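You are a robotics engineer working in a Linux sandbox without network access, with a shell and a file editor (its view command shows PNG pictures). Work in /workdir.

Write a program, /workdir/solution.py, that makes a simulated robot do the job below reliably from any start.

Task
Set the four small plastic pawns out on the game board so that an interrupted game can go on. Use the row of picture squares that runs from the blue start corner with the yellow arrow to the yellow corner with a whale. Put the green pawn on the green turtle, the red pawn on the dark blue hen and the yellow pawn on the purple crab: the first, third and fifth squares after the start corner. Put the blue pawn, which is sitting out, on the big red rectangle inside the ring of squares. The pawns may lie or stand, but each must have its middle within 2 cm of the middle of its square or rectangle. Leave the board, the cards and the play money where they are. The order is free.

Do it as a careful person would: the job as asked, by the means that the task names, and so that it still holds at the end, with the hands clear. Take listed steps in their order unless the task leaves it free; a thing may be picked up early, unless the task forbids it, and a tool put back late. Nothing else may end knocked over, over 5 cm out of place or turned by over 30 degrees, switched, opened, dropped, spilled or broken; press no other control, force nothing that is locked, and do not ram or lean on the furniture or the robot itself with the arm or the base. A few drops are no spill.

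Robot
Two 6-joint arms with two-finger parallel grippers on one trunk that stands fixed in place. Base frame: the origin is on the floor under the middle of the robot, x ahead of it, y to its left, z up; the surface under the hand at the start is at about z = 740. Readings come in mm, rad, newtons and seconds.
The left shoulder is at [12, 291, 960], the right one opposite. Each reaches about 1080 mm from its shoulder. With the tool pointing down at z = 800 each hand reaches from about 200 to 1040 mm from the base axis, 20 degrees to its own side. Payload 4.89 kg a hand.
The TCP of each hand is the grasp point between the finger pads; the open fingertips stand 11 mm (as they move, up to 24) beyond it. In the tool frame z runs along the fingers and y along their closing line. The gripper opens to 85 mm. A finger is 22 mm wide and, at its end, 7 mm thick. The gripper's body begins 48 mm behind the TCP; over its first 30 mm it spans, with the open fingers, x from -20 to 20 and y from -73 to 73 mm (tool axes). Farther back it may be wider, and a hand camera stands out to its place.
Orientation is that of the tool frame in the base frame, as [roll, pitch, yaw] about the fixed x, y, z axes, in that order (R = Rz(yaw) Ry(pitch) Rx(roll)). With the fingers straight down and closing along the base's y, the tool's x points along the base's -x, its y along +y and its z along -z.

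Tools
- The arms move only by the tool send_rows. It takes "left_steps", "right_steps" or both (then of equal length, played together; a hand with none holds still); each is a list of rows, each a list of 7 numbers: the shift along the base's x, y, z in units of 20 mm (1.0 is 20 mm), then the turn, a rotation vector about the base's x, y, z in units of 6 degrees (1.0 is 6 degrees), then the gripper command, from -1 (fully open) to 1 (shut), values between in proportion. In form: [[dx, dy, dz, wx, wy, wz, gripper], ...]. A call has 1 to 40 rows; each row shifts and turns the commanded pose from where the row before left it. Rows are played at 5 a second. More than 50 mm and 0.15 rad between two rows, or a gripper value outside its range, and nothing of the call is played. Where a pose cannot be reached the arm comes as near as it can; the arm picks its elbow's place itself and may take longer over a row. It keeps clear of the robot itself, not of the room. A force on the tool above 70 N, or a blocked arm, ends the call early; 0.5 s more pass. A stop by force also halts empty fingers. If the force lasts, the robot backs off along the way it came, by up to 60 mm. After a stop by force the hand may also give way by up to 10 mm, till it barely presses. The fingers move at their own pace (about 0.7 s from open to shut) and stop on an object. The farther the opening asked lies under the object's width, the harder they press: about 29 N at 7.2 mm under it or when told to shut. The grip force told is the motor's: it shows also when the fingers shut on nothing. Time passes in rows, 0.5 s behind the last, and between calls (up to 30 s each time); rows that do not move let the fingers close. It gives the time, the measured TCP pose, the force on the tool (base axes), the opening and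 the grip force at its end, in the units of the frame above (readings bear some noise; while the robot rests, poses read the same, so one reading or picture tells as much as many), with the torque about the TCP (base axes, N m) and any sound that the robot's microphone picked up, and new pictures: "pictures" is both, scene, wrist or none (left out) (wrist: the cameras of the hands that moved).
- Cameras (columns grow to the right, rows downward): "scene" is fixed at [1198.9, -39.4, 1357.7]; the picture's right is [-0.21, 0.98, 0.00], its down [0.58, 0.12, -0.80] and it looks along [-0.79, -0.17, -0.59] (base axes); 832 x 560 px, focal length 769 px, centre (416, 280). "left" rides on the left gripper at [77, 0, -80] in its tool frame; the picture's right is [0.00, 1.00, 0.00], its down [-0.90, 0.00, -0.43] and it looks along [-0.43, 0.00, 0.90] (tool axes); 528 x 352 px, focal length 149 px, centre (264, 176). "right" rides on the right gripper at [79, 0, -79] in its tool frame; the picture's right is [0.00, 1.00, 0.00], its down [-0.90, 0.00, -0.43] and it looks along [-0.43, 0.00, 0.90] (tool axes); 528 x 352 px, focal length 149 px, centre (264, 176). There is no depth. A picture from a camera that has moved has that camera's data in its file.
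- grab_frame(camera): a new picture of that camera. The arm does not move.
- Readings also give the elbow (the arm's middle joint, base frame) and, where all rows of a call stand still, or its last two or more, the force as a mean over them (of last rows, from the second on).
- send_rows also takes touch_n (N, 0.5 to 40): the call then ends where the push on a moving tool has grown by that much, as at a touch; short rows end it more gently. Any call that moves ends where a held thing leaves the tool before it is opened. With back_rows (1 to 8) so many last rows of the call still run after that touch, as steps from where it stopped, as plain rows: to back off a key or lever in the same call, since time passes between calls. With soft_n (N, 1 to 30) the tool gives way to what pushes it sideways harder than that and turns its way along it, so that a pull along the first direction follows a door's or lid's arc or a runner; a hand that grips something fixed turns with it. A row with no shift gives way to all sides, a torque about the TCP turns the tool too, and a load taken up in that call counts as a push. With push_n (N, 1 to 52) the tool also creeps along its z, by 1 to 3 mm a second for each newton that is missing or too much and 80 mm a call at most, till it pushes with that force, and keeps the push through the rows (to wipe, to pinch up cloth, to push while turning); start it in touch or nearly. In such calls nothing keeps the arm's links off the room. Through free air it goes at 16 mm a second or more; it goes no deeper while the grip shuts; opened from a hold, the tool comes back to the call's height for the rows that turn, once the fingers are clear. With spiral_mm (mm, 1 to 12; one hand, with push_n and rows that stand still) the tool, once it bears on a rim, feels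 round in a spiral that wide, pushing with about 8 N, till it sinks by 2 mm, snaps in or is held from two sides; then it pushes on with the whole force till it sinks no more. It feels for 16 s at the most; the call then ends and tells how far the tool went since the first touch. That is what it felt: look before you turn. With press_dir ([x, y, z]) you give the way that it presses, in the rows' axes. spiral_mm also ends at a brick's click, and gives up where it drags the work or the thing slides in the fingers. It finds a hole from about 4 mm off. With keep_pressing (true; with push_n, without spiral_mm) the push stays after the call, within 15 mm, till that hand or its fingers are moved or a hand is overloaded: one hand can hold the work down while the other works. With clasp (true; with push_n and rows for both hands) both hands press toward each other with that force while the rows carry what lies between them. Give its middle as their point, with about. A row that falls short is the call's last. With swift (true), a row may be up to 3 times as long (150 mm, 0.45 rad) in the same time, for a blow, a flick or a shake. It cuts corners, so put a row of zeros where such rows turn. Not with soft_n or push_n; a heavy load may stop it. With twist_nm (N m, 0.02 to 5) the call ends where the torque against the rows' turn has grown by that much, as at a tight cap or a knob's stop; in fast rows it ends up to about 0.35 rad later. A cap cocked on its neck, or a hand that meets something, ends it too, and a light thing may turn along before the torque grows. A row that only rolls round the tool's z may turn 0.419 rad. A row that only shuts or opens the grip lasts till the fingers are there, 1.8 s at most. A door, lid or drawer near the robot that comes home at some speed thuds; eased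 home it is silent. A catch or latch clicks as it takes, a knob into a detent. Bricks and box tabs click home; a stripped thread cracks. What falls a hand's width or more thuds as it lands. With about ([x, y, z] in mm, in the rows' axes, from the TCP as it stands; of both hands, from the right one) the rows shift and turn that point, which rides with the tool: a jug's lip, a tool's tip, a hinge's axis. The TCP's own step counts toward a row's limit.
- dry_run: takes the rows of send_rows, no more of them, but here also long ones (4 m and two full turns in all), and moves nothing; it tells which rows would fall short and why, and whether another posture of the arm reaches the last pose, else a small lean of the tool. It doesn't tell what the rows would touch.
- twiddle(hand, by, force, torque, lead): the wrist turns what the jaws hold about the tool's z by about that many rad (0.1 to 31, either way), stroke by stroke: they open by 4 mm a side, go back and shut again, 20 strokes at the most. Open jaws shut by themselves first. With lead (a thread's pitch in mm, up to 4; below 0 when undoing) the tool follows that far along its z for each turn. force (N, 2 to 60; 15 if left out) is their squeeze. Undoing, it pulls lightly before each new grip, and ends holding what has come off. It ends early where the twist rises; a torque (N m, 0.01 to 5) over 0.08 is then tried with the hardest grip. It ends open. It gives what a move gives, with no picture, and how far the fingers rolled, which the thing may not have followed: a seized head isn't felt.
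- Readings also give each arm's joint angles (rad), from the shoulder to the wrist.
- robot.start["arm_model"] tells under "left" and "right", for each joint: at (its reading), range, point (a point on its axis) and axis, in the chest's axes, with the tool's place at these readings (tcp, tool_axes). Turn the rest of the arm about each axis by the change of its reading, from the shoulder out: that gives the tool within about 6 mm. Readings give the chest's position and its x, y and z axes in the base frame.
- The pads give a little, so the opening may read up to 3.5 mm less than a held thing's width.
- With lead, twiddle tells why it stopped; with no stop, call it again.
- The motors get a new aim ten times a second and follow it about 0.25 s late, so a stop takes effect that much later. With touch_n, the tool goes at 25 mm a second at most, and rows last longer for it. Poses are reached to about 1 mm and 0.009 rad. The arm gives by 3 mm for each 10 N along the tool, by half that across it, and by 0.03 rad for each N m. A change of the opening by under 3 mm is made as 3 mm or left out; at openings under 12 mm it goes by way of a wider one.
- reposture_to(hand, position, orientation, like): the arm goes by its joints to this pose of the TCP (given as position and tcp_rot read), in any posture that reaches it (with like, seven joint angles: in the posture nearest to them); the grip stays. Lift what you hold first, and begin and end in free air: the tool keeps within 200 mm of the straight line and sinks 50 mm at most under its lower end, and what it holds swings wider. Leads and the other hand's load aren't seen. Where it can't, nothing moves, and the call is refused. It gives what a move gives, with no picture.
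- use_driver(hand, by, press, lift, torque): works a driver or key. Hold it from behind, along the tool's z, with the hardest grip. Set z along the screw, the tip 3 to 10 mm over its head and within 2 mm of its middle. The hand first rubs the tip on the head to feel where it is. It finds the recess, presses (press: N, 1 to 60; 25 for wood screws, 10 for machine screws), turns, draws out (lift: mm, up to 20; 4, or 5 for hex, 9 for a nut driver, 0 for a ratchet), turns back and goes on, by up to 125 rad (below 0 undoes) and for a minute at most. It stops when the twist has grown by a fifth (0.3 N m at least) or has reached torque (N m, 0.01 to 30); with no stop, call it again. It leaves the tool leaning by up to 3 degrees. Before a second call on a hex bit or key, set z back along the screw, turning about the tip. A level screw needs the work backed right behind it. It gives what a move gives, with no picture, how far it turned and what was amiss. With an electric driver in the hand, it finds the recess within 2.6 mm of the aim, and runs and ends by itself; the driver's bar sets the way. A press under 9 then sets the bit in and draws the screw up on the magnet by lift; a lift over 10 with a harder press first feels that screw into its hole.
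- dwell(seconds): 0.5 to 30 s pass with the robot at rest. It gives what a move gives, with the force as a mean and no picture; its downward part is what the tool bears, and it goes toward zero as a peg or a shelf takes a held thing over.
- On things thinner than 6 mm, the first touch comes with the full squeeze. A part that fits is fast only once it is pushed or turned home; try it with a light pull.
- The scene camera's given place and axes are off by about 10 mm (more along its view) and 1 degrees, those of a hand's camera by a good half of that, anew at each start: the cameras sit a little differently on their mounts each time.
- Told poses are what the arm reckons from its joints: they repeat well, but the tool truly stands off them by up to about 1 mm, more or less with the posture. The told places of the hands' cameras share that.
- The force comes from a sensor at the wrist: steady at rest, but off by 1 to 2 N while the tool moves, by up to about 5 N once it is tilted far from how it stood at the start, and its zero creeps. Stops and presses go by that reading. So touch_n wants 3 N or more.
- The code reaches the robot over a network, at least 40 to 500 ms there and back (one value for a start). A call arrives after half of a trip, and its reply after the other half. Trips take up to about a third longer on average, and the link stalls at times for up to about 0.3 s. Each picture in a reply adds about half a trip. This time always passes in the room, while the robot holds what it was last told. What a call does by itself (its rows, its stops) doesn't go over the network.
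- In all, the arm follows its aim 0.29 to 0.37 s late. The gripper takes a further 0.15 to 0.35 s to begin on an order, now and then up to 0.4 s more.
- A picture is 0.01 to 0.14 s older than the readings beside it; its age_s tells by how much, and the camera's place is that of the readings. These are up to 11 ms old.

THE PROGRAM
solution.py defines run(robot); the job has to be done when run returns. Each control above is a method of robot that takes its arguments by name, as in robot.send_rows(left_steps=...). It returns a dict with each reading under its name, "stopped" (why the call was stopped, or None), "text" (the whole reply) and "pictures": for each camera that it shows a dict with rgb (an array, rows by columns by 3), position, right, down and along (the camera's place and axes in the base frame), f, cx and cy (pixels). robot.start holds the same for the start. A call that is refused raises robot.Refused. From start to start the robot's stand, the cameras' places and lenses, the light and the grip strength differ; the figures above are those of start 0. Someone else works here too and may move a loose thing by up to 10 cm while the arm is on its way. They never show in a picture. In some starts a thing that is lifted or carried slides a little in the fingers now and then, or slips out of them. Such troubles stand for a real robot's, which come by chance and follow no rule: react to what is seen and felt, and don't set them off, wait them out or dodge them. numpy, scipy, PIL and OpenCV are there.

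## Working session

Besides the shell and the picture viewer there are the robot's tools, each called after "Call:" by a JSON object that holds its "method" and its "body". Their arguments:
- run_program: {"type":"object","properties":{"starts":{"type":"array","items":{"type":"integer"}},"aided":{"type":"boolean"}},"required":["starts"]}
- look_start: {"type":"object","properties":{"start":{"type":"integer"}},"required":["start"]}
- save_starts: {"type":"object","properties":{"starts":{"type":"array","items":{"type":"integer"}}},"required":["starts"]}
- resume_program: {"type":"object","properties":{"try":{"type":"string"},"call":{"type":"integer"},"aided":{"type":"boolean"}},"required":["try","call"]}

Start 0 reads:
t: 0.0
left_position: [552.6, 93.3, 975.9]
left_tcp_rot: [3.141, -0.002, 3.14]
left_ft_force: [0.0, 0.0, 0.0]
left_ft_torque: [0.0, 0.0, 0.0]
left_finger_gap: 85.1
left_grip_force: 0.0
left_joint angles: [0.356, 0.272, 0.0, 1.695, 1.965, 1.571, 0.356]
left_elbow: [165.0, 373.0, 1368.8]
right_position: [516.9, -505.9, 967.5]
right_tcp_rot: [-3.142, -0.002, 3.14]
right_ft_force: [0.0, 0.0, 0.0]
right_ft_torque: [0.0, 0.0, 0.0]
right_finger_gap: 85.1
right_grip_force: 0.1
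right_joint angles: [-0.476, -0.012, 0.0, 2.047, 2.033, 1.573, -0.476]
right_elbow: [59.1, -411.2, 1385.0]
chest position: [0.0, 0.2, 959.9]
chest axes: [[1.0, -0.0002, 0.0], [0.0002, 1.0, 0.0], [0.0, 0.0, 1.0]]
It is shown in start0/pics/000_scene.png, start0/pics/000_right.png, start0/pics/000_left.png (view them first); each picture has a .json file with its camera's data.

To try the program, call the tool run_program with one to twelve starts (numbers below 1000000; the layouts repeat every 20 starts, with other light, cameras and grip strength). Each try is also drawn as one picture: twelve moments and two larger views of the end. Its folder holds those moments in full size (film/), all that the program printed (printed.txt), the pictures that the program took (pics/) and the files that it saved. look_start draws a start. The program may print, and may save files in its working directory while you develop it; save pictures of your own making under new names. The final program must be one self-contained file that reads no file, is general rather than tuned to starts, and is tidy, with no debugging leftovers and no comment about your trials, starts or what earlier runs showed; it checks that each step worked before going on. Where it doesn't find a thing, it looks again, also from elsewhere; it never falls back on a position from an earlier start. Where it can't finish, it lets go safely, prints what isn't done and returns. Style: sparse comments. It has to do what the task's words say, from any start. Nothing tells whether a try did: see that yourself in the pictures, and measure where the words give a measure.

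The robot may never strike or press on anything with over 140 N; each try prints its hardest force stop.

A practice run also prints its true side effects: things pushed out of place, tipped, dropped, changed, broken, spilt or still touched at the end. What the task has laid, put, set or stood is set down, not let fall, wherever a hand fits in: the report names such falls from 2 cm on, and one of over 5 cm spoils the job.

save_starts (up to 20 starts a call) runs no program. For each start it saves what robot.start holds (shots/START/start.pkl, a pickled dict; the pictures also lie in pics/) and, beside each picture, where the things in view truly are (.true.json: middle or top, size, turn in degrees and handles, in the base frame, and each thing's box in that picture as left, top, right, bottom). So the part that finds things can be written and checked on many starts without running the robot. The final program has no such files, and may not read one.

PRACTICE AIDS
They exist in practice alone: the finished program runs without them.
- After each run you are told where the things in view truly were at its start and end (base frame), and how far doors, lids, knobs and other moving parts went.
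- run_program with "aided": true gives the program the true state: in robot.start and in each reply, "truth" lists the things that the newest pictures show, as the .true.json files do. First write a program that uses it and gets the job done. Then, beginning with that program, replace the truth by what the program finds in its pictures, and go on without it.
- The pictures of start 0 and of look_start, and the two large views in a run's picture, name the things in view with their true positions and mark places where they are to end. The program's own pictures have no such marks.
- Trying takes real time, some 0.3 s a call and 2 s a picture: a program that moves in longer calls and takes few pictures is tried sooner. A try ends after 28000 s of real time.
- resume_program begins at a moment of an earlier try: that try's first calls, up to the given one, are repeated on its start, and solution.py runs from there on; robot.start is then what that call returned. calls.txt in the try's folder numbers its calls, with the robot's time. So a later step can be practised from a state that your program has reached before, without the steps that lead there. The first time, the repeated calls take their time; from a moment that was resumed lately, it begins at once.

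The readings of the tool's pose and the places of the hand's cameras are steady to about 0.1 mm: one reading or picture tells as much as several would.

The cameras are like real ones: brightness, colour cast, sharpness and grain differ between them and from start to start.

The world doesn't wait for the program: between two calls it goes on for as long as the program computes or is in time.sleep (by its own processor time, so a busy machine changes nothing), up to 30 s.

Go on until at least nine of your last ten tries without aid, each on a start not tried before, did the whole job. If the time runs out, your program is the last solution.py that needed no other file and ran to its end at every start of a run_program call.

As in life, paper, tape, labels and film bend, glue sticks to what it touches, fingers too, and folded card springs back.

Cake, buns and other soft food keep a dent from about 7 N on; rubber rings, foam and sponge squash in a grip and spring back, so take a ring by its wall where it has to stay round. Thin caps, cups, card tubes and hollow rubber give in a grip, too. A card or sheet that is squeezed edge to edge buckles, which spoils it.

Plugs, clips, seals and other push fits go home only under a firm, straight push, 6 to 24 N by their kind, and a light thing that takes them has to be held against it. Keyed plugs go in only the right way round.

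```bash
cd /workdir; ls -laR . | head -50; cat start0/pics/*.json; nproc; python -V
```

```text
.:
total 16
drwxr-xr-x  4 agent agent 4096 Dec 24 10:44 .
drwxr-xr-x 22 root  root  4096 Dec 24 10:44 ..
drwxr-xr-x  2 agent agent 4096 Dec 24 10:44 pics
drwxr-xr-x  3 agent agent 4096 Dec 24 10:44 start0

./pics:
total 8
drwxr-xr-x 2 agent agent 4096 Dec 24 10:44 .
drwxr-xr-x 4 agent agent 4096 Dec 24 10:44 ..

./start0:
total 12
drwxr-xr-x 3 agent agent 4096 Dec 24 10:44 .
drwxr-xr-x 4 agent agent 4096 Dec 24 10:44 ..
drwxr-xr-x 2 agent agent 4096 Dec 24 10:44 pics

./start0/pics:
total 1200
drwxr-xr-x 2 agent agent   4096 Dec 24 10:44 .
drwxr-xr-x 3 agent agent   4096 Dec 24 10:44 ..
-rw-r--r-- 1 agent agent    192 Jan  1  1970 000_left.json
-rw-r--r-- 1 agent agent 283730 Jan  1  1970 000_left.png
-rw-r--r-- 1 agent agent    196 Jan  1  1970 000_right.json
-rw-r--r-- 1 agent agent 242237 Jan  1  1970 000_right.png
-rw-r--r-- 1 agent agent    196 Jan  1  1970 000_scene.json
-rw-r--r-- 1 agent agent 673605 Jan  1  1970 000_scene.png
{"position": [476.0, 93.5, 1055.8], "right": [0.0009, 1.0, 0.0015], "down": [0.9026, -0.0015, 0.4304], "along": [0.4304, 0.0009, -0.9026], "f": 149.2, "cx": 264.0, "cy": 176.0, "age_s": 0.046}{"position": [437.4, -505.1, 1046.9], "right": [0.0011, 1.0, -0.0003], "down": [0.9028, -0.0009, 0.4302], "along": [0.4302, -0.0007, -0.9028], "f": 149.2, "cx": 264.0, "cy": 176.0, "age_s": 0.038}{"position": [1198.9, -39.4, 1357.7], "right": [-0.2092, 0.9779, 0.0], "down": [0.5815, 0.1244, -0.804], "along": [-0.7862, -0.1682, -0.5947], "f": 769.3, "cx": 416.0, "cy": 280.0, "age_s": 0.033}2
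Python 3.13.15
```

View /workdir/start0/pics/000_scene.png

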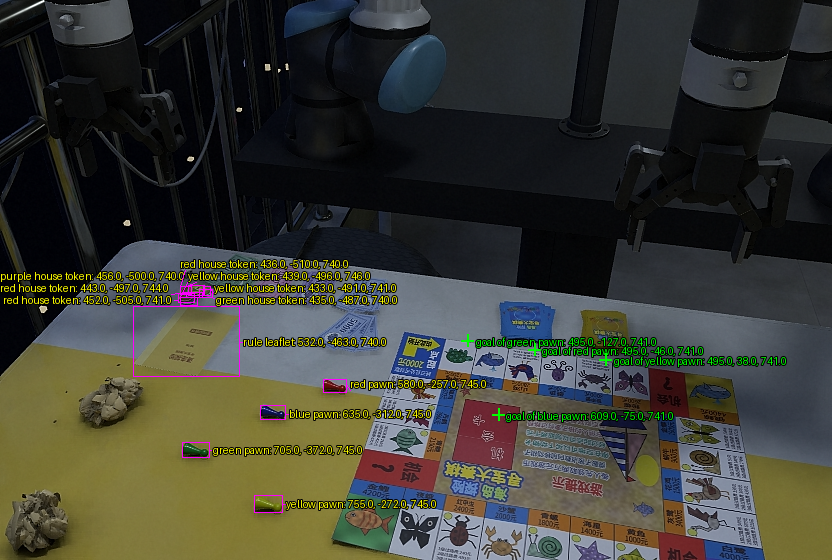

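View /workdir/start0/pics/000_left.png

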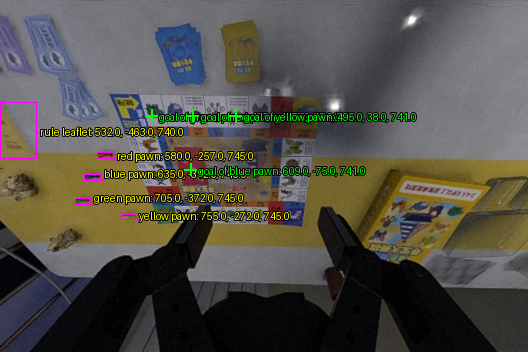

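View /workdir/start0/pics/000_right.png

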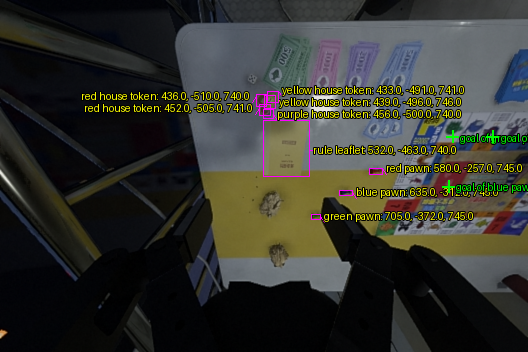

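Call:
{"method": "save_starts", "body": {"starts": [0,1,2,3,4,5,6,7,8,9,10,11,12,13,14,15,16,17,18,19]}}

```text
shots/0: start.pkl, pics/000_scene.true.json, pics/000_right.true.json, pics/000_left.true.json
shots/1: start.pkl, pics/000_scene.true.json, pics/000_right.true.json, pics/000_left.true.json
shots/2: start.pkl, pics/000_scene.true.json, pics/000_right.true.json, pics/000_left.true.json
shots/3: start.pkl, pics/000_scene.true.json, pics/000_right.true.json, pics/000_left.true.json
shots/4: start.pkl, pics/000_scene.true.json, pics/000_right.true.json, pics/000_left.true.json
shots/5: start.pkl, pics/000_scene.true.json, pics/000_right.true.json, pics/000_left.true.json
shots/6: start.pkl, pics/000_scene.true.json, pics/000_right.true.json, pics/000_left.true.json
shots/7: start.pkl, pics/000_scene.true.json, pics/000_right.true.json, pics/000_left.true.json
shots/8: start.pkl, pics/000_scene.true.json, pics/000_right.true.json, pics/000_left.true.json
shots/9: start.pkl, pics/000_scene.true.json, pics/000_right.true.json, pics/000_left.true.json
shots/10: start.pkl, pics/000_scene.true.json, pics/000_right.true.json, pics/000_left.true.json
shots/11: start.pkl, pics/000_scene.true.json, pics/000_right.true.json, pics/000_left.true.json
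shots/12: start.pkl, pics/000_scene.true.json, pics/000_right.true.json, pics/000_left.true.json
shots/13: start.pkl, pics/000_scene.true.json, pics/000_right.true.json, pics/000_left.true.json
shots/14: start.pkl, pics/000_scene.true.json, pics/000_right.true.json, pics/000_left.true.json
shots/15: start.pkl, pics/000_scene.true.json, pics/000_right.true.json, pics/000_left.true.json
shots/16: start.pkl, pics/000_scene.true.json, pics/000_right.true.json, pics/000_left.true.json
shots/17: start.pkl, pics/000_scene.true.json, pics/000_right.true.json, pics/000_left.true.json
shots/18: start.pkl, pics/000_scene.true.json, pics/000_right.true.json, pics/000_left.true.json
shots/19: start.pkl, pics/000_scene.true.json, pics/000_right.true.json, pics/000_left.true.json
```

```bash
cd /workdir; ls shots/0 shots/0/pics; cat shots/0/pics/000_scene.true.json; echo; python -c "
import pickle
s=pickle.load(open('shots/0/start.pkl','rb'))
for k,v in s.items():
    if k=='pictures':
        for c,p in v.items(): print(c,{a:(b if a!='rgb' else b.shape) for a,b in p.items()})
    else: print(k,repr(v))
"; python -c "import cv2,scipy,numpy;print(cv2.__version__,scipy.__version__,numpy.__version__)"; pip list 2>/dev/null
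```

```text
shots/0:
pics
start.pkl

shots/0/pics:
000_left.json
000_left.png
000_left.true.json
000_right.json
000_right.png
000_right.true.json
000_scene.json
000_scene.png
000_scene.true.json
{"time_s": 0.0, "things": [{"name": "green pawn", "centre": [705.0, -372.0, 745.0], "size": [13.0, 13.0, 26.0], "yaw": -90.0, "tilt": 96, "foot_top_z": [737.0, 753.0], "box": [182, 442, 209, 457]}, {"name": "turtle square", "top": [495.0, -127.0, 741.0], "size": [40.0, 60.0], "yaw": -90.0}, {"name": "red pawn", "centre": [580.0, -257.0, 745.0], "size": [13.0, 13.0, 26.0], "yaw": -90.0, "tilt": 96, "foot_top_z": [737.0, 753.0], "box": [323, 379, 346, 392]}, {"name": "dark blue hen square", "top": [495.0, -46.0, 741.0], "size": [40.0, 60.0], "yaw": -90.0}, {"name": "yellow pawn", "centre": [755.0, -272.0, 745.0], "size": [13.0, 13.0, 26.0], "yaw": -90.0, "tilt": 96, "foot_top_z": [737.0, 753.0], "box": [254, 495, 282, 512]}, {"name": "purple crab square", "top": [495.0, 38.0, 741.0], "size": [40.0, 60.0], "yaw": -90.0}, {"name": "blue pawn", "centre": [635.0, -312.0, 745.0], "size": [13.0, 13.0, 26.0], "yaw": -90.0, "tilt": 96, "foot_top_z": [737.0, 753.0], "box": [260, 405, 285, 419]}, {"name": "red card field", "top": [609.0, -75.0, 741.0], "size": [64.0, 94.0], "yaw": -90.0}, {"name": "rule leaflet", "centre": [532.0, -463.0, 740.0], "corners": [[593.0, -424.0, 741.0], [475.0, -419.0, 741.0], [471.0, -504.0, 741.0], [589.0, -510.0, 740.0]], "top_z": 741.0, "own_corners": [[589.0, -510.0, 740.0], [589.0, -498.0, 741.0], [472.0, -493.0, 741.0], [471.0, -504.0, 741.0]], "lies_open": 0.56, "box": [133, 306, 239, 376]}, {"name": "yellow house token", "centre": [439.0, -496.0, 746.0], "size": [21.0, 21.0, 1.0], "yaw": -116.0, "tilt": 0, "foot_top_z": [746.0, 747.0], "box": [188, 285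, 204, 295]}, {"name": "purple house token", "centre": [456.0, -500.0, 740.0], "size": [21.0, 21.0, 1.0], "yaw": -43.0, "tilt": 0, "foot_top_z": [740.0, 741.0], "box": [180, 297, 197, 305]}, {"name": "red house token", "centre": [452.0, -505.0, 741.0], "size": [21.0, 21.0, 1.0], "yaw": -110.0, "tilt": 0, "foot_top_z": [741.0, 742.0], "box": [178, 293, 194, 302]}, {"name": "red house token", "centre": [443.0, -497.0, 744.0], "size": [21.0, 21.0, 1.0], "yaw": -38.0, "tilt": 0, "foot_top_z": [744.0, 745.0], "box": [186, 292, 202, 297]}, {"name": "red house token", "centre": [436.0, -510.0, 740.0], "size": [21.0, 21.0, 1.0], "yaw": 148.0, "tilt": 0, "foot_top_z": [740.0, 741.0], "box": [180, 286, 191, 294]}, {"name": "yellow house token", "centre": [433.0, -491.0, 741.0], "size": [21.0, 21.0, 1.0], "yaw": -146.0, "tilt": 0, "foot_top_z": [741.0, 742.0], "box": [203, 286, 210, 295]}, {"name": "green house token", "centre": [435.0, -487.0, 740.0], "size": [21.0, 21.0, 1.0], "yaw": -135.0, "tilt": 0, "foot_top_z": [740.0, 741.0], "box": [199, 289, 212, 297]}]}
stopped None
text 't: 0.0\nleft_position: [552.6, 93.3, 975.9]\nleft_tcp_rot: [3.141, -0.002, 3.14]\nleft_ft_force: [0.0, 0.0, 0.0]\nleft_ft_torque: [0.0, 0.0, 0.0]\nleft_finger_gap: 85.1\nleft_grip_force: 0.0\nleft_joint angles: [0.356, 0.272, 0.0, 1.695, 1.965, 1.571, 0.356]\nleft_elbow: [165.0, 373.0, 1368.8]\nright_position: [516.9, -505.9, 967.5]\nright_tcp_rot: [-3.142, -0.002, 3.14]\nright_ft_force: [0.0, 0.0, 0.0]\nright_ft_torque: [0.0, 0.0, 0.0]\nright_finger_gap: 85.1\nright_grip_force: 0.1\nright_joint angles: [-0.476, -0.012, 0.0, 2.047, 2.033, 1.573, -0.476]\nright_elbow: [59.1, -411.2, 1385.0]\nchest position: [0.0, 0.2, 959.9]\nchest axes: [[1.0, -0.0002, 0.0], [0.0002, 1.0, 0.0], [0.0, 0.0, 1.0]]'
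t 0.0
left_position [552.6, 93.3, 975.9]
left_tcp_rot [3.141, -0.002, 3.14]
left_ft_force [0.0, 0.0, 0.0]
left_ft_torque [0.0, 0.0, 0.0]
left_finger_gap 85.1
left_grip_force 0.0
left_joint angles [0.356, 0.272, 0.0, 1.695, 1.965, 1.571, 0.356]
left_elbow [165.0, 373.0, 1368.8]
right_position [516.9, -505.9, 967.5]
right_tcp_rot [-3.142, -0.002, 3.14]
right_ft_force [0.0, 0.0, 0.0]
right_ft_torque [0.0, 0.0, 0.0]
right_finger_gap 85.1
right_grip_force 0.1
right_joint angles [-0.476, -0.012, 0.0, 2.047, 2.033, 1.573, -0.476]
right_elbow [59.1, -411.2, 1385.0]
chest position [0.0, 0.2, 959.9]
chest axes [[1.0, -0.0002, 0.0], [0.0002, 1.0, 0.0], [0.0, 0.0, 1.0]]
scene {'position': array([1198.9,  -39.4, 1357.7]), 'right': array([-0.2092,  0.9779,  0.    ]), 'down': array([ 0.5815,  0.1244, -0.804 ]), 'along': array([-0.7862, -0.1682, -0.5947]), 'f': 769.3, 'cx': 416.0, 'cy': 280.0, 'age_s': 0.033, 'rgb': (560, 832, 3)}
right {'position': array([ 437.4, -505.1, 1046.9]), 'right': array([ 1.1e-03,  1.0e+00, -3.0e-04]), 'down': array([ 9.028e-01, -9.000e-04,  4.302e-01]), 'along': array([ 4.302e-01, -7.000e-04, -9.028e-01]), 'f': 149.2, 'cx': 264.0, 'cy': 176.0, 'age_s': 0.038, 'rgb': (352, 528, 3)}
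left {'position': array([ 476. ,   93.5, 1055.8]), 'right': array([9.0e-04, 1.0e+00, 1.5e-03]), 'down': array([ 0.9026, -0.0015,  0.4304]), 'along': array([ 4.304e-01,  9.000e-04, -9.026e-01]), 'f': 149.2, 'cx': 264.0, 'cy': 176.0, 'age_s': 0.046, 'rgb': (352, 528, 3)}
arm_model {'left': {'at': [0.35692, 0.27262, 0.0, 1.69454, 1.96576, 1.57115, 0.35605], 'range': [[-2.96706, 2.96706], [-1.65806, 1.95477], [0.0, 0.0], [0.03491, 2.86234], [-1.15192, 4.76475], [-2.96706, 2.96706], [-3.05433, 3.05433]], 'point': [[60.0, 420.0, 0.0], [11.8, 290.7, 0.0], [11.8, 290.7, 0.0], [164.8, 373.5, 409.3], [503.6, 247.1, 258.0], [459.2, 128.1, 258.0], [552.8, 93.3, 157.9]], 'axis': [[0.0, 0.0, -1.0], [0.3493, 0.937, 0.0], [0.0, 0.0, 0.0], [0.3493, 0.937, 0.0], [-0.3493, -0.937, 0.0], [0.937, -0.3493, -0.0013], [0.0011, -0.0008, 1.0]], 'slides': [False, False, False, False, False, False, False], 'tcp': [552.7, 93.4, 15.8], 'tool_axes': [[-1.0, 0.0007, 0.0011], [0.0007, 1.0, 0.0008], [-0.0011, 0.0008, -1.0]]}, 'right': {'at': [-0.47717, -0.01222, 0.0, 2.04692, 2.03383, 1.57202, -0.47647], 'range': [[-2.96706, 2.96706], [-1.65806, 1.95477], [0.0, 0.0], [0.03491, 2.86234], [-1.15192, 4.76475], [-2.96706, 2.96706], [-3.05433, 3.05433]], 'point': [[60.0, -420.0, 0.0], [123.4, -297.4, 0.0], [123.4, -297.4, 0.0], [58.6, -411.4, 425.0], [370.0, -572.4, 249.6], [428.3, -459.6, 249.6], [517.0, -505.6, 149.5]], 'axis': [[0.0, 0.0, 1.0], [0.4592, 0.8883, 0.0], [0.0, 0.0, 0.0], [0.4592, 0.8883, 0.0], [-0.4592, -0.8883, 0.0], [-0.8883, 0.4592, 0.0009], [-0.0014, -0.0007, -1.0]], 'slides': [False, False, False, False, False, False, False], 'tcp': [516.8, -505.7, 7.4], 'tool_axes': [[-1.0, 0.0007, 0.0014], [0.0007, 1.0, -0.0007], [-0.0014, -0.0007, -1.0]]}}
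4.12.0 1.16.1 2.3.5
```

```bash
cd /workdir; mkdir -p v; cat > mont.py <<'E'
import pickle,cv2,numpy as np,sys
def load(i): return pickle.load(open(f'shots/{i}/start.pkl','rb'))
for b in range(0,20,4):
    ims=[load(i)['pictures']['scene']['rgb'][...,::-1].copy() for i in range(b,b+4)]
    for i,im in enumerate(ims): cv2.putText(im,str(b+i),(10,30),0,1,(0,255,255),2)
    cv2.imwrite(f'v/sc{b}.png',np.vstack([np.hstack(ims[:2]),np.hstack(ims[2:])]))
E
python mont.py
```

```text
(no output)
```

View /workdir/v/sc0.png

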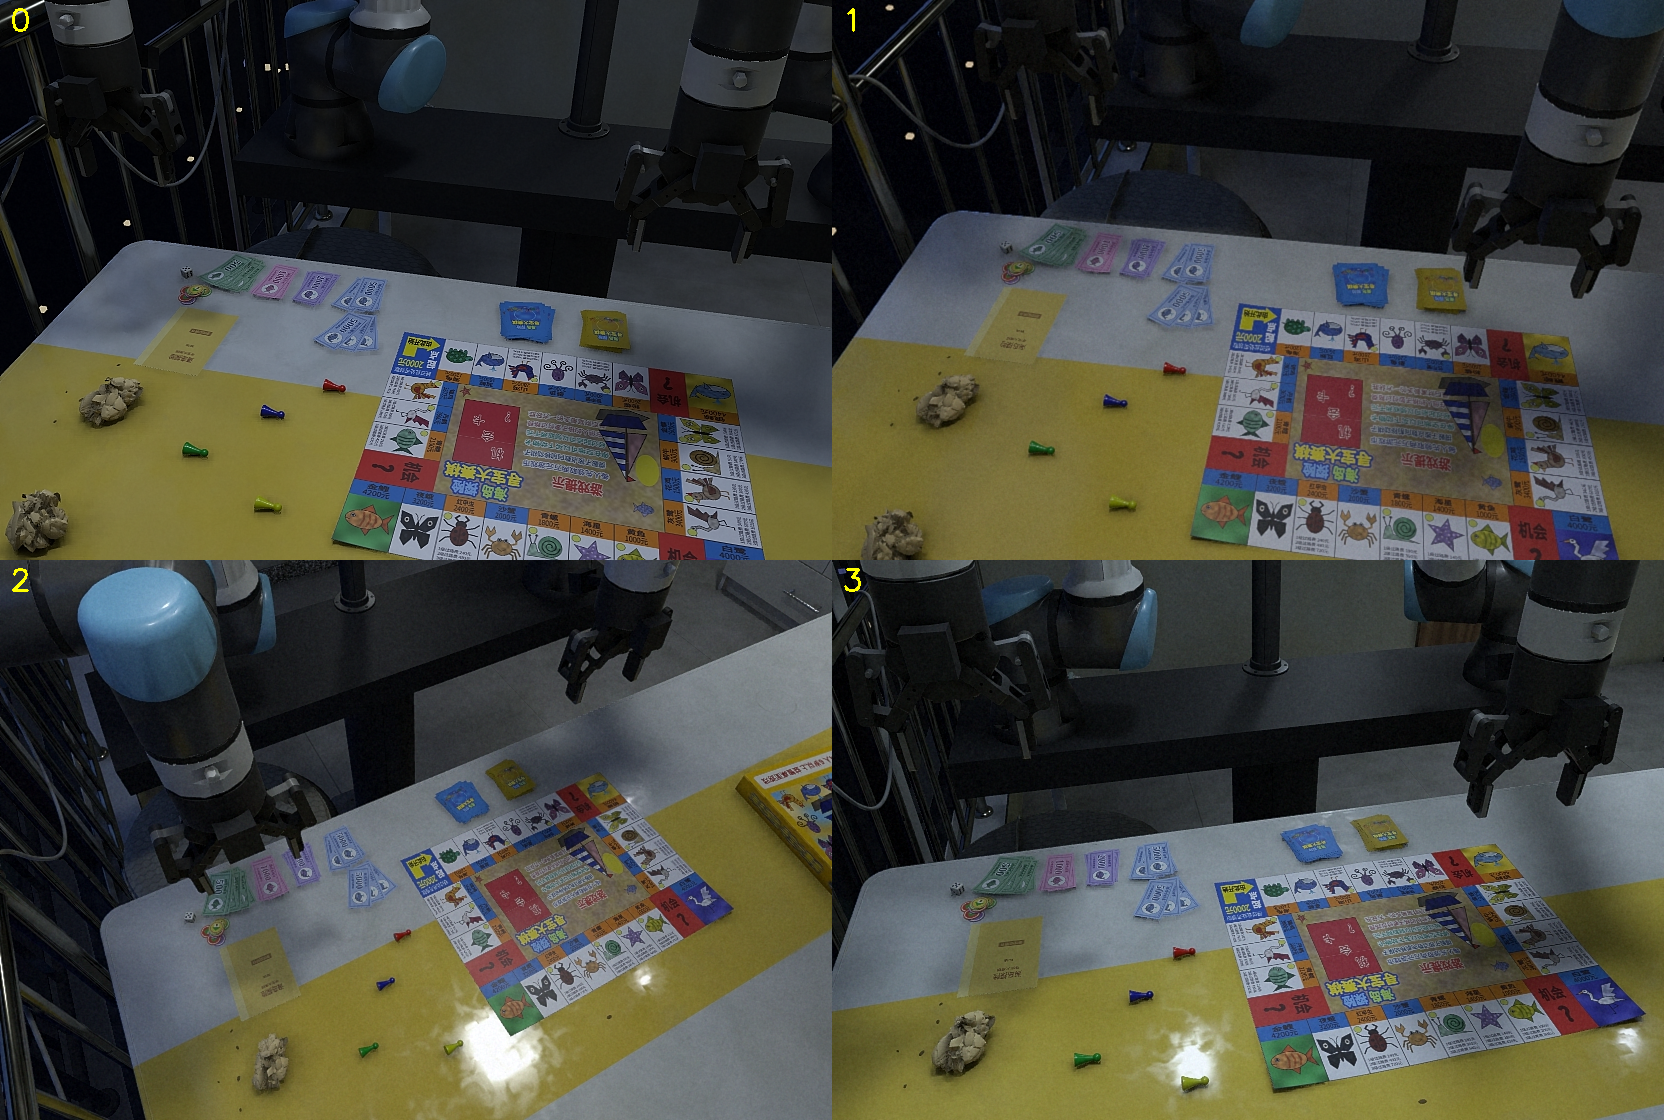

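View /workdir/v/sc4.png

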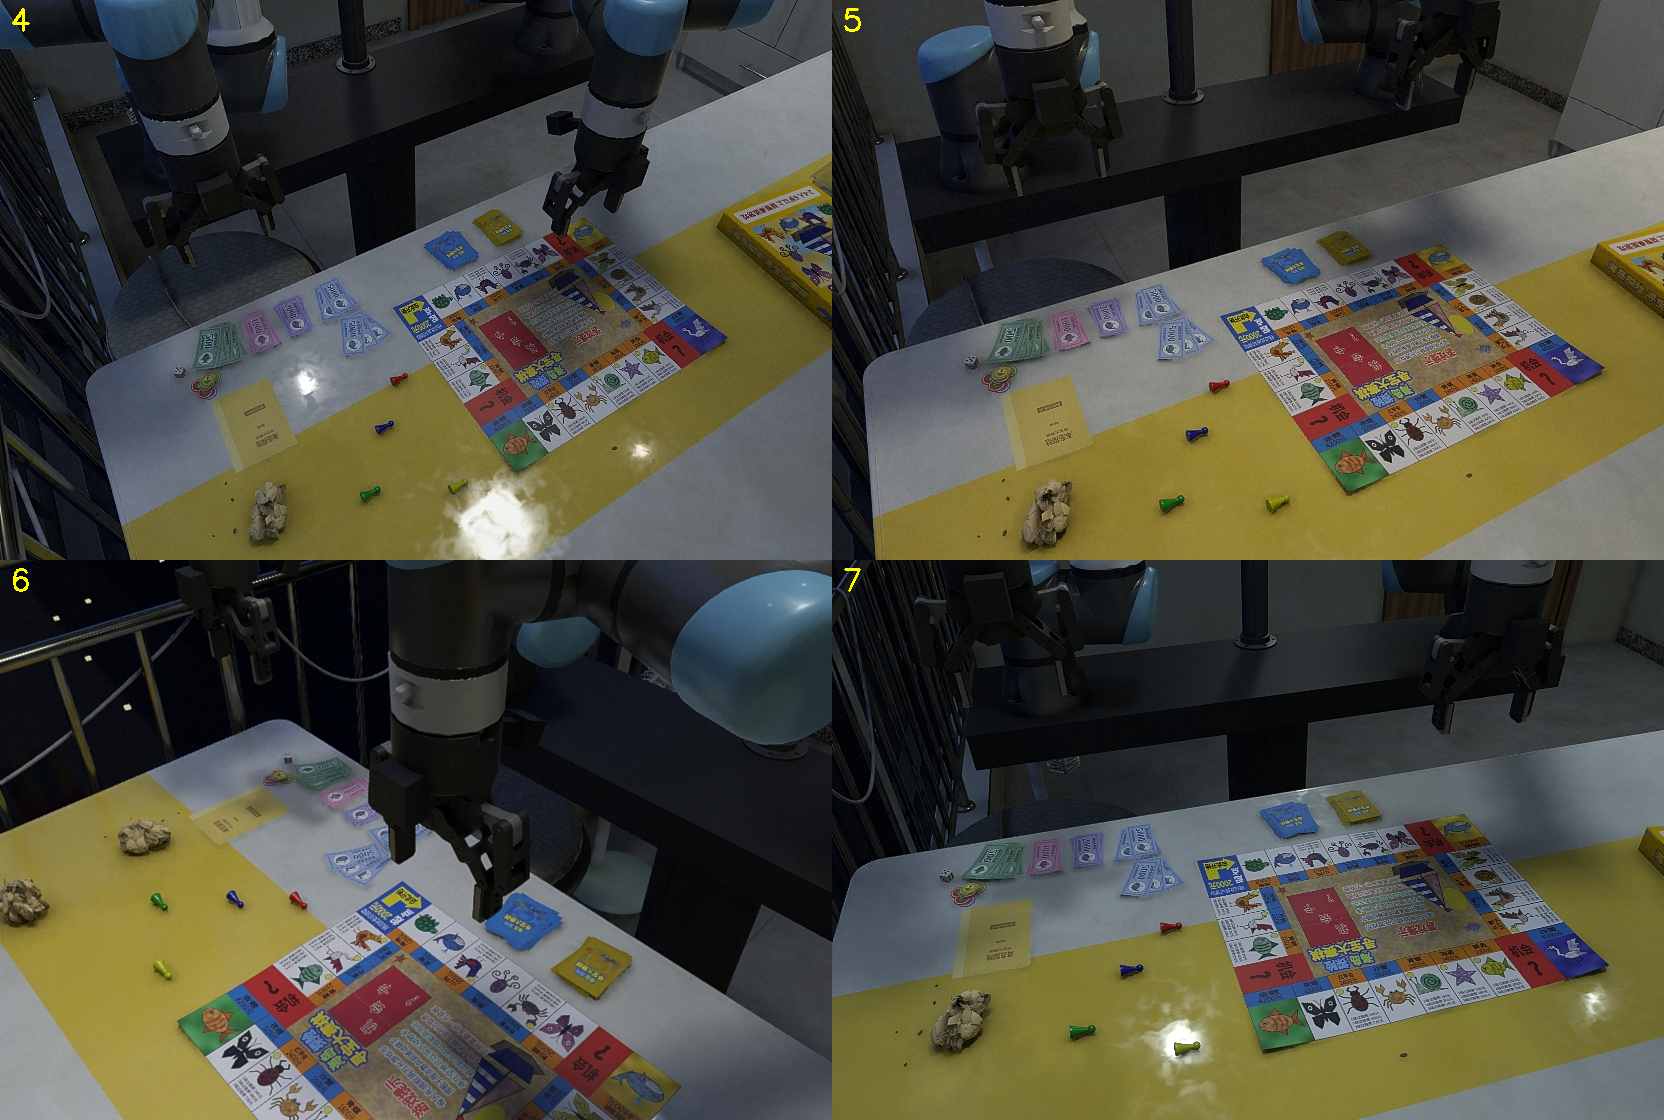

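```bash
cd /workdir; python -c "
import json,pickle,numpy as np
for i in range(20):
    s=pickle.load(open(f'shots/{i}/start.pkl','rb'))
    T={}
    for c in ['scene','left','right']:
        for t in json.load(open(f'shots/{i}/pics/000_{c}.true.json'))['things']:
            T.setdefault(t['name'],t)
    print(i,s['left_position'],s['right_position'],s['pictures']['scene']['position'],s['pictures']['scene']['f'],s['pictures']['left']['f'],s['pictures']['right']['f'])
    print('   ',' | '.join(f\"{n[:3]} {T[n]['centre']} {T[n]['yaw']} {T[n]['tilt']}\" for n in T if 'pawn' in n))
    print('   ',' | '.join(f\"{n[:3]} {T[n]['top']} {T[n]['yaw']}\" for n in T if 'top' in T[n]))
    print('   ',[n for n in T if 'pawn' not in n and 'top' not in T[n] and 'house' not in n])
"
```

```text
0 [552.6, 93.3, 975.9] [516.9, -505.9, 967.5] [1198.9  -39.4 1357.7] 769.3 149.2 149.2
    gre [705.0, -372.0, 745.0] -90.0 96 | red [580.0, -257.0, 745.0] -90.0 96 | yel [755.0, -272.0, 745.0] -90.0 96 | blu [635.0, -312.0, 745.0] -90.0 96
    tur [495.0, -127.0, 741.0] -90.0 | dar [495.0, -46.0, 741.0] -90.0 | pur [495.0, 38.0, 741.0] -90.0 | red [609.0, -75.0, 741.0] -90.0
    ['rule leaflet']
1 [646.0, 34.7, 948.0] [476.0, -457.1, 981.3] [1179.9 -141.9 1419.8] 768.2 149.2 149.2
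    gre [755.0, -422.0, 745.0] -90.0 96 | red [630.0, -307.0, 745.0] -90.0 96 | yel [805.0, -322.0, 745.0] -90.0 96 | blu [685.0, -362.0, 745.0] -90.0 96
    tur [545.0, -176.0, 741.0] -90.0 | dar [545.0, -96.0, 741.0] -90.0 | pur [545.0, -11.0, 741.0] -90.0 | red [659.0, -124.0, 741.0] -90.0
    ['game board', "game bank's top pink play note", 'pink play note', 'green play note']
2 [554.0, 84.6, 1020.8] [612.5, -416.2, 1030.2] [ 987.5 -412.  1535.2] 589.7 149.2 149.2
    gre [755.0, -372.0, 745.0] -90.0 96 | red [630.0, -257.0, 745.0] -90.0 96 | yel [805.0, -272.0, 745.0] -90.0 96 | blu [685.0, -312.0, 745.0] -90.0 96
    tur [545.0, -126.0, 741.0] -90.0 | dar [545.0, -46.0, 741.0] -90.0 | pur [545.0, 39.0, 741.0] -90.0 | red [659.0, -74.0, 741.0] -90.0
    ['yellow-backed silver whale card', 'rule leaflet', 'yellow-backed red crane card', 'yellow-backed golden moth card', 'yellow-backed speckled hen card', 'yellow-backed starfish card', 'yellow-backed dark blue hen card', 'yellow-backed sand crab card']
3 [669.3, 69.4, 965.6] [597.5, -427.2, 1041.7] [1180.2 -312.2 1334.9] 711.3 149.2 149.2
    gre [705.0, -372.0, 745.0] -90.0 96 | red [580.0, -257.0, 745.0] -90.0 96 | yel [755.0, -272.0, 745.0] -90.0 96 | blu [635.0, -312.0, 745.0] -90.0 96
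    tur [495.0, -126.0, 741.0] -90.0 | dar [495.0, -46.0, 741.0] -90.0 | pur [495.0, 39.0, 741.0] -90.0 | red [609.0, -74.0, 741.0] -90.0
    ['game board', 'crumpled napkin', 'crumb', 'rule leaflet']
4 [645.8, -20.6, 936.5] [492.7, -453.0, 987.9] [1014.8 -522.3 1480.7] 592.5 149.2 149.2
    gre [755.0, -422.0, 745.0] -90.0 96 | red [630.0, -307.0, 745.0] -90.0 96 | yel [805.0, -322.0, 745.0] -90.0 96 | blu [685.0, -362.0, 745.0] -90.0 96
    tur [545.0, -176.0, 741.0] -90.0 | dar [545.0, -96.0, 741.0] -90.0 | pur [545.0, -11.0, 741.0] -90.0 | red [659.0, -124.0, 741.0] -90.0
    ['game board', "game bank's top pink play note", 'pink play note', 'green play note']
5 [555.4, 73.8, 1038.4] [469.7, -376.0, 991.1] [1124.1 -481.9 1348.5] 646.3 149.2 149.2
    gre [755.0, -372.0, 745.0] -90.0 96 | red [630.0, -257.0, 745.0] -90.0 96 | yel [805.0, -272.0, 745.0] -90.0 96 | blu [685.0, -312.0, 745.0] -90.0 96
    tur [545.0, -126.0, 741.0] -90.0 | dar [545.0, -46.0, 741.0] -90.0 | pur [545.0, 39.0, 741.0] -90.0 | red [659.0, -74.0, 741.0] -90.0
    ["game bank's top pink play note", 'pink play note', "game bank's top purple play note", 'purple play note']
6 [613.0, 18.5, 991.0] [506.6, -436.5, 976.3] [ 933.2  330.8 1394.5] 753.8 149.2 149.2
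    gre [705.0, -372.0, 745.0] -90.0 96 | red [580.0, -257.0, 745.0] -90.0 96 | yel [755.0, -272.0, 745.0] -90.0 96 | blu [635.0, -312.0, 745.0] -90.0 96
    tur [495.0, -126.0, 741.0] -90.0 | dar [495.0, -46.0, 741.0] -90.0 | pur [495.0, 39.0, 741.0] -90.0 | red [609.0, -74.0, 741.0] -90.0
    ['rule leaflet', 'game board', 'green play note']
7 [645.0, 52.3, 977.7] [557.4, -427.8, 1038.3] [1218.8 -369.9 1319.9] 691.9 149.2 149.2
    gre [755.0, -422.0, 745.0] -90.0 96 | red [630.0, -307.0, 745.0] -90.0 96 | yel [805.0, -322.0, 745.0] -90.0 96 | blu [685.0, -362.0, 745.0] -90.0 96
    tur [545.0, -176.0, 741.0] -90.0 | dar [545.0, -96.0, 741.0] -90.0 | pur [545.0, -11.0, 741.0] -90.0 | red [659.0, -124.0, 741.0] -90.0
    ['game board', 'yellow-backed silver whale card', 'yellow-backed red crane card', 'yellow-backed starfish card', 'yellow-backed speckled hen card', 'yellow-backed dark blue hen card', 'rule leaflet', 'yellow-backed sand crab card']
8 [639.8, 30.1, 945.3] [659.4, -464.2, 1037.7] [1175.9 -165.6 1447.7] 754.6 149.2 149.2
    gre [755.0, -372.0, 745.0] -90.0 96 | red [630.0, -257.0, 745.0] -90.0 96 | yel [805.0, -272.0, 745.0] -90.0 96 | blu [685.0, -312.0, 745.0] -90.0 96
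    tur [545.0, -127.0, 741.0] -90.0 | dar [545.0, -46.0, 741.0] -90.0 | pur [545.0, 38.0, 741.0] -90.0 | red [659.0, -75.0, 741.0] -90.0
    ['game board', 'yellow-backed silver whale card', 'yellow-backed starfish card', 'yellow-backed red crane card', 'yellow-backed dark blue hen card', 'yellow-backed speckled hen card', 'blue-backed grey heron card', 'blue-backed green carp card']
9 [644.1, 57.2, 985.3] [506.8, -356.5, 1021.3] [1105.8 -334.5 1394.7] 644.3 149.2 149.2
    gre [705.0, -372.0, 745.0] -90.0 96 | red [580.0, -257.0, 745.0] -90.0 96 | yel [755.0, -272.0, 745.0] -90.0 96 | blu [635.0, -312.0, 745.0] -90.0 96
    tur [495.0, -126.0, 741.0] -90.0 | dar [495.0, -46.0, 741.0] -90.0 | pur [495.0, 39.0, 741.0] -90.0 | red [609.0, -74.0, 741.0] -90.0
    ['game board', 'blue play note', 'rule leaflet', 'purple play note', "game bank's top purple play note"]
10 [559.0, 44.5, 1028.4] [545.8, -539.9, 1004.4] [1160.2  197.3 1301.4] 769.3 149.2 149.2
    gre [755.0, -422.0, 745.0] -90.0 96 | red [630.0, -307.0, 745.0] -90.0 96 | yel [805.0, -322.0, 745.0] -90.0 96 | blu [685.0, -362.0, 745.0] -90.0 96
    tur [545.0, -176.0, 741.0] -90.0 | dar [545.0, -96.0, 741.0] -90.0 | pur [545.0, -11.0, 741.0] -90.0 | red [659.0, -124.0, 741.0] -90.0
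    ['rule leaflet', 'die']
11 [699.1, 152.5, 963.7] [596.3, -529.0, 1010.1] [1126.4  -43.  1490.1] 752.2 149.2 149.2
    gre [755.0, -372.0, 745.0] -90.0 96 | red [630.0, -257.0, 745.0] -90.0 96 | yel [805.0, -272.0, 745.0] -90.0 96 | blu [685.0, -312.0, 745.0] -90.0 96
    tur [545.0, -126.0, 741.0] -90.0 | dar [545.0, -46.0, 741.0] -90.0 | pur [545.0, 39.0, 741.0] -90.0 | red [659.0, -74.0, 741.0] -90.0
    ['game board', 'rule leaflet', 'crumpled napkin']
12 [662.5, 123.4, 982.1] [493.0, -366.3, 980.8] [1038.  -552.8 1319.3] 623.8 149.2 149.2
    gre [705.0, -372.0, 745.0] -90.0 96 | red [580.0, -257.0, 745.0] -90.0 96 | yel [755.0, -272.0, 745.0] -90.0 96 | blu [635.0, -312.0, 745.0] -90.0 96
    tur [495.0, -126.0, 741.0] -90.0 | dar [495.0, -46.0, 741.0] -90.0 | pur [495.0, 39.0, 741.0] -90.0 | red [609.0, -74.0, 741.0] -90.0
    ['blue play note', 'purple play note', "game bank's top purple play note", 'pink play note', "game bank's top pink play note", 'rule leaflet']
13 [641.6, 74.4, 984.5] [479.7, -460.9, 1018.0] [1124.1  -90.8 1473.1] 769.3 149.2 149.2
    gre [755.0, -422.0, 745.0] -90.0 96 | red [630.0, -307.0, 745.0] -90.0 96 | yel [805.0, -322.0, 745.0] -90.0 96 | blu [685.0, -362.0, 745.0] -90.0 96
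    tur [545.0, -176.0, 741.0] -90.0 | dar [545.0, -96.0, 741.0] -90.0 | pur [545.0, -11.0, 741.0] -90.0 | red [659.0, -124.0, 741.0] -90.0
    ['game board', "game bank's top pink play note", 'pink play note', 'green play note']
14 [650.1, 148.3, 946.8] [521.8, -495.0, 943.6] [1115.5  133.2 1419.8] 769.3 149.2 149.2
    gre [755.0, -372.0, 745.0] -90.0 96 | red [630.0, -257.0, 745.0] -90.0 96 | yel [805.0, -272.0, 745.0] -90.0 96 | blu [685.0, -312.0, 745.0] -90.0 96
    tur [545.0, -127.0, 741.0] -90.0 | dar [545.0, -46.0, 741.0] -90.0 | pur [545.0, 38.0, 741.0] -90.0 | red [659.0, -75.0, 741.0] -90.0
    ['die']
15 [559.4, 33.0, 1042.5] [546.2, -514.5, 1035.6] [1275.4 -262.1 1342.6] 769.3 149.2 149.2
    gre [755.0, -372.0, 745.0] -90.0 96 | red [630.0, -257.0, 745.0] -90.0 96 | yel [805.0, -272.0, 745.0] -90.0 96 | blu [685.0, -312.0, 745.0] -90.0 96
    tur [545.0, -127.0, 741.0] -90.0 | dar [545.0, -46.0, 741.0] -90.0 | pur [545.0, 38.0, 741.0] -90.0 | red [659.0, -75.0, 741.0] -90.0
    ['rule leaflet']
16 [680.0, 143.6, 967.5] [440.0, -406.8, 943.6] [1246.4 -159.8 1293.4] 747.5 149.2 149.2
    gre [755.0, -372.0, 745.0] -90.0 96 | red [630.0, -257.0, 745.0] -90.0 96 | yel [805.0, -272.0, 745.0] -90.0 96 | blu [685.0, -312.0, 745.0] -90.0 96
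    tur [545.0, -126.0, 741.0] -90.0 | dar [545.0, -46.0, 741.0] -90.0 | pur [545.0, 39.0, 741.0] -90.0 | red [659.0, -74.0, 741.0] -90.0
    ["game bank's top pink play note", 'pink play note', 'green play note']
17 [555.0, 78.4, 1015.3] [477.8, -417.8, 947.9] [1081.1 -245.2 1510.6] 647.6 149.2 149.2
    gre [755.0, -372.0, 745.0] -90.0 96 | red [630.0, -257.0, 745.0] -90.0 96 | yel [805.0, -272.0, 745.0] -90.0 96 | blu [685.0, -312.0, 745.0] -90.0 96
    tur [545.0, -126.0, 741.0] -90.0 | dar [545.0, -46.0, 741.0] -90.0 | pur [545.0, 39.0, 741.0] -90.0 | red [659.0, -74.0, 741.0] -90.0
    ["game bank's top pink play note", 'pink play note', 'green play note']
18 [642.1, 38.6, 989.2] [544.6, -448.8, 993.1] [1132.4   -4.7 1461.4] 769.3 149.2 149.2
    gre [755.0, -372.0, 745.0] -90.0 96 | red [630.0, -257.0, 745.0] -90.0 96 | yel [805.0, -272.0, 745.0] -90.0 96 | blu [685.0, -312.0, 745.0] -90.0 96
    tur [545.0, -126.0, 741.0] -90.0 | dar [545.0, -46.0, 741.0] -90.0 | pur [545.0, 39.0, 741.0] -90.0 | red [659.0, -74.0, 741.0] -90.0
    ['game board', 'rule leaflet']
19 [548.5, 115.3, 948.1] [525.3, -405.3, 991.1] [ 898.4  404.9 1374.3] 766.0 149.2 149.2
    gre [755.0, -372.0, 745.0] -90.0 96 | red [630.0, -257.0, 745.0] -90.0 96 | yel [805.0, -272.0, 745.0] -90.0 96 | blu [685.0, -312.0, 745.0] -90.0 96
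    tur [545.0, -126.0, 741.0] -90.0 | dar [545.0, -46.0, 741.0] -90.0 | pur [545.0, 39.0, 741.0] -90.0 | red [659.0, -74.0, 741.0] -90.0
    ['yellow-backed silver whale card', 'yellow-backed white egret card', 'yellow-backed red crane card', 'yellow-backed golden moth card', 'yellow-backed speckled hen card', 'yellow-backed starfish card', 'yellow-backed night moth card', 'yellow-backed dark blue hen card']
```

```bash
cd /workdir; cat > mont.py <<'E'
import pickle,cv2,numpy as np,sys
def load(i): return pickle.load(open(f'shots/{i}/start.pkl','rb'))
ims=[cv2.resize(load(i)['pictures']['scene']['rgb'][...,::-1],(554,373),interpolation=cv2.INTER_AREA) for i in range(8,20)]
for i,im in enumerate(ims): cv2.putText(im,str(8+i),(10,30),0,1,(0,255,255),2)
cv2.imwrite('v/a.png',np.vstack([np.hstack(ims[k:k+3]) for k in range(0,12,3)]))
ims=[load(i)['pictures'][c]['rgb'][...,::-1].copy() for c in ['left','right'] for i in [1,2,3,4,6,7]]
cv2.imwrite('v/b.png',np.vstack([np.hstack(ims[k:k+3]) for k in range(0,12,3)]))
E
python mont.py; python -c "
import json
for i in (1,3):
  for t in json.load(open(f'shots/{i}/pics/000_scene.true.json'))['things']:
    if 'pawn' not in t['name']: print(t)"
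```

```text
{'name': 'turtle square', 'top': [545.0, -176.0, 741.0], 'size': [40.0, 60.0], 'yaw': -90.0}
{'name': 'dark blue hen square', 'top': [545.0, -96.0, 741.0], 'size': [40.0, 60.0], 'yaw': -90.0}
{'name': 'purple crab square', 'top': [545.0, -11.0, 741.0], 'size': [40.0, 60.0], 'yaw': -90.0}
{'name': 'red card field', 'top': [659.0, -124.0, 741.0], 'size': [64.0, 94.0], 'yaw': -90.0}
{'name': 'game board', 'centre': [671.0, -51.0, 741.0], 'corners': [[830.0, -251.0, 746.0], [830.0, 150.0, 749.0], [511.0, 150.0, 740.0], [511.0, -251.0, 743.0]], 'top_z': 749.0, 'own_corners': [[511.0, 150.0, 740.0], [511.0, -251.0, 743.0], [830.0, -251.0, 746.0], [830.0, 150.0, 749.0]], 'lies_open': 1.0, 'box': [358, 303, 787, 560]}
{'name': "game bank's top pink play note", 'centre': [443.0, -450.0, 742.0], 'corners': [[481.0, -436.0, 743.0], [409.0, -428.0, 743.0], [406.0, -464.0, 744.0], [477.0, -472.0, 743.0]], 'top_z': 744.0, 'own_corners': [[406.0, -464.0, 744.0], [477.0, -472.0, 743.0], [481.0, -436.0, 743.0], [409.0, -428.0, 743.0]], 'lies_open': 1.0, 'box': [245, 233, 290, 272]}
{'name': 'pink play note', 'centre': [444.0, -446.0, 742.0], 'corners': [[481.0, -463.0, 743.0], [479.0, -427.0, 743.0], [407.0, -429.0, 742.0], [409.0, -465.0, 743.0]], 'top_z': 743.0, 'own_corners': [[409.0, -465.0, 743.0], [481.0, -463.0, 743.0], [479.0, -427.0, 743.0], [407.0, -429.0, 742.0]], 'lies_open': 1.0, 'box': [250, 237, 289, 272]}
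{'name': 'pink play note', 'centre': [442.0, -452.0, 741.0], 'corners': [[481.0, -442.0, 742.0], [411.0, -427.0, 741.0], [403.0, -462.0, 742.0], [473.0, -477.0, 741.0]], 'top_z': 742.0, 'own_corners': [[403.0, -462.0, 742.0], [473.0, -477.0, 741.0], [481.0, -442.0, 742.0], [411.0, -427.0, 741.0]], 'lies_open': 1.0, 'box': [242, 233, 290, 273]}
{'name': 'pink play note', 'centre': [436.0, -448.0, 740.0], 'corners': [[473.0, -431.0, 741.0], [401.0, -429.0, 741.0], [399.0, -465.0, 742.0], [471.0, -467.0, 740.0]], 'top_z': 742.0, 'own_corners': [[399.0, -465.0, 742.0], [471.0, -467.0, 740.0], [473.0, -431.0, 741.0], [401.0, -429.0, 741.0]], 'lies_open': 1.0, 'box': [266, 232, 291, 238]}
{'name': 'green play note', 'centre': [440.0, -500.0, 742.0], 'corners': [[479.0, -490.0, 744.0], [409.0, -475.0, 742.0], [401.0, -510.0, 743.0], [471.0, -525.0, 742.0]], 'top_z': 744.0, 'own_corners': [[401.0, -510.0, 743.0], [471.0, -525.0, 742.0], [479.0, -490.0, 744.0], [409.0, -475.0, 742.0]], 'lies_open': 1.0, 'box': [208, 234, 257, 268]}
{'name': 'green play note', 'centre': [436.0, -498.0, 741.0], 'corners': [[473.0, -515.0, 741.0], [471.0, -479.0, 741.0], [399.0, -481.0, 742.0], [401.0, -517.0, 741.0]], 'top_z': 742.0, 'own_corners': [[401.0, -517.0, 741.0], [473.0, -515.0, 741.0], [471.0, -479.0, 741.0], [399.0, -481.0, 742.0]], 'lies_open': 1.0, 'box': [234, 230, 255, 266]}
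{'name': 'green play note', 'centre': [438.0, -510.0, 743.0], 'corners': [[478.0, -505.0, 746.0], [410.0, -482.0, 745.0], [398.0, -516.0, 744.0], [466.0, -539.0, 742.0]], 'top_z': 746.0, 'own_corners': [[398.0, -516.0, 744.0], [466.0, -539.0, 742.0], [478.0, -505.0, 746.0], [410.0, -482.0, 745.0]], 'lies_open': 1.0, 'box': [209, 231, 252, 265]}
{'name': 'turtle square', 'top': [495.0, -126.0, 741.0], 'size': [40.0, 60.0], 'yaw': -90.0}
{'name': 'dark blue hen square', 'top': [495.0, -46.0, 741.0], 'size': [40.0, 60.0], 'yaw': -90.0}
{'name': 'purple crab square', 'top': [495.0, 39.0, 741.0], 'size': [40.0, 60.0], 'yaw': -90.0}
{'name': 'red card field', 'top': [609.0, -74.0, 741.0], 'size': [64.0, 94.0], 'yaw': -90.0}
{'name': 'game board', 'centre': [621.0, -1.0, 741.0], 'corners': [[780.0, -201.0, 746.0], [780.0, 200.0, 749.0], [461.0, 200.0, 740.0], [461.0, -201.0, 743.0]], 'top_z': 749.0, 'own_corners': [[461.0, 200.0, 740.0], [461.0, -201.0, 743.0], [780.0, -201.0, 746.0], [780.0, 200.0, 749.0]], 'lies_open': 1.0, 'box': [382, 284, 814, 529]}
{'name': 'crumpled napkin', 'centre': [663.0, -493.0, 755.0], 'corners': [[689.0, -485.0, 754.0], [646.0, -468.0, 759.0], [634.0, -490.0, 757.0], [675.0, -520.0, 750.0]], 'top_z': 781.0, 'box': [99, 450, 163, 514]}
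{'name': 'crumb', 'centre': [820.0, -67.0, 741.0], 'size': [8.0, 5.0, 2.0], 'yaw': -90.0, 'tilt': 0, 'foot_top_z': [740.0, 742.0], 'box': [586, 539, 595, 544]}
{'name': 'rule leaflet', 'centre': [532.0, -463.0, 740.0], 'corners': [[593.0, -424.0, 741.0], [475.0, -419.0, 741.0], [471.0, -504.0, 741.0], [589.0, -509.0, 740.0]], 'top_z': 741.0, 'own_corners': [[589.0, -509.0, 740.0], [590.0, -498.0, 741.0], [472.0, -493.0, 741.0], [471.0, -504.0, 741.0]], 'lies_open': 0.56, 'box': [125, 356, 211, 438]}
{'name': 'purple house token', 'centre': [456.0, -500.0, 740.0], 'size': [21.0, 21.0, 1.0], 'yaw': -43.0, 'tilt': 0, 'foot_top_z': [740.0, 741.0], 'box': [136, 351, 153, 362]}
{'name': 'yellow house token', 'centre': [439.0, -496.0, 746.0], 'size': [21.0, 21.0, 1.0], 'yaw': -116.0, 'tilt': 0, 'foot_top_z': [746.0, 747.0], 'box': [139, 337, 156, 349]}
{'name': 'red house token', 'centre': [443.0, -497.0, 744.0], 'size': [21.0, 21.0, 1.0], 'yaw': -38.0, 'tilt': 0, 'foot_top_z': [744.0, 745.0], 'box': [138, 344, 156, 352]}
{'name': 'red house token', 'centre': [452.0, -505.0, 741.0], 'size': [21.0, 21.0, 1.0], 'yaw': -110.0, 'tilt': 0, 'foot_top_z': [741.0, 742.0], 'box': [131, 350, 149, 360]}
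```

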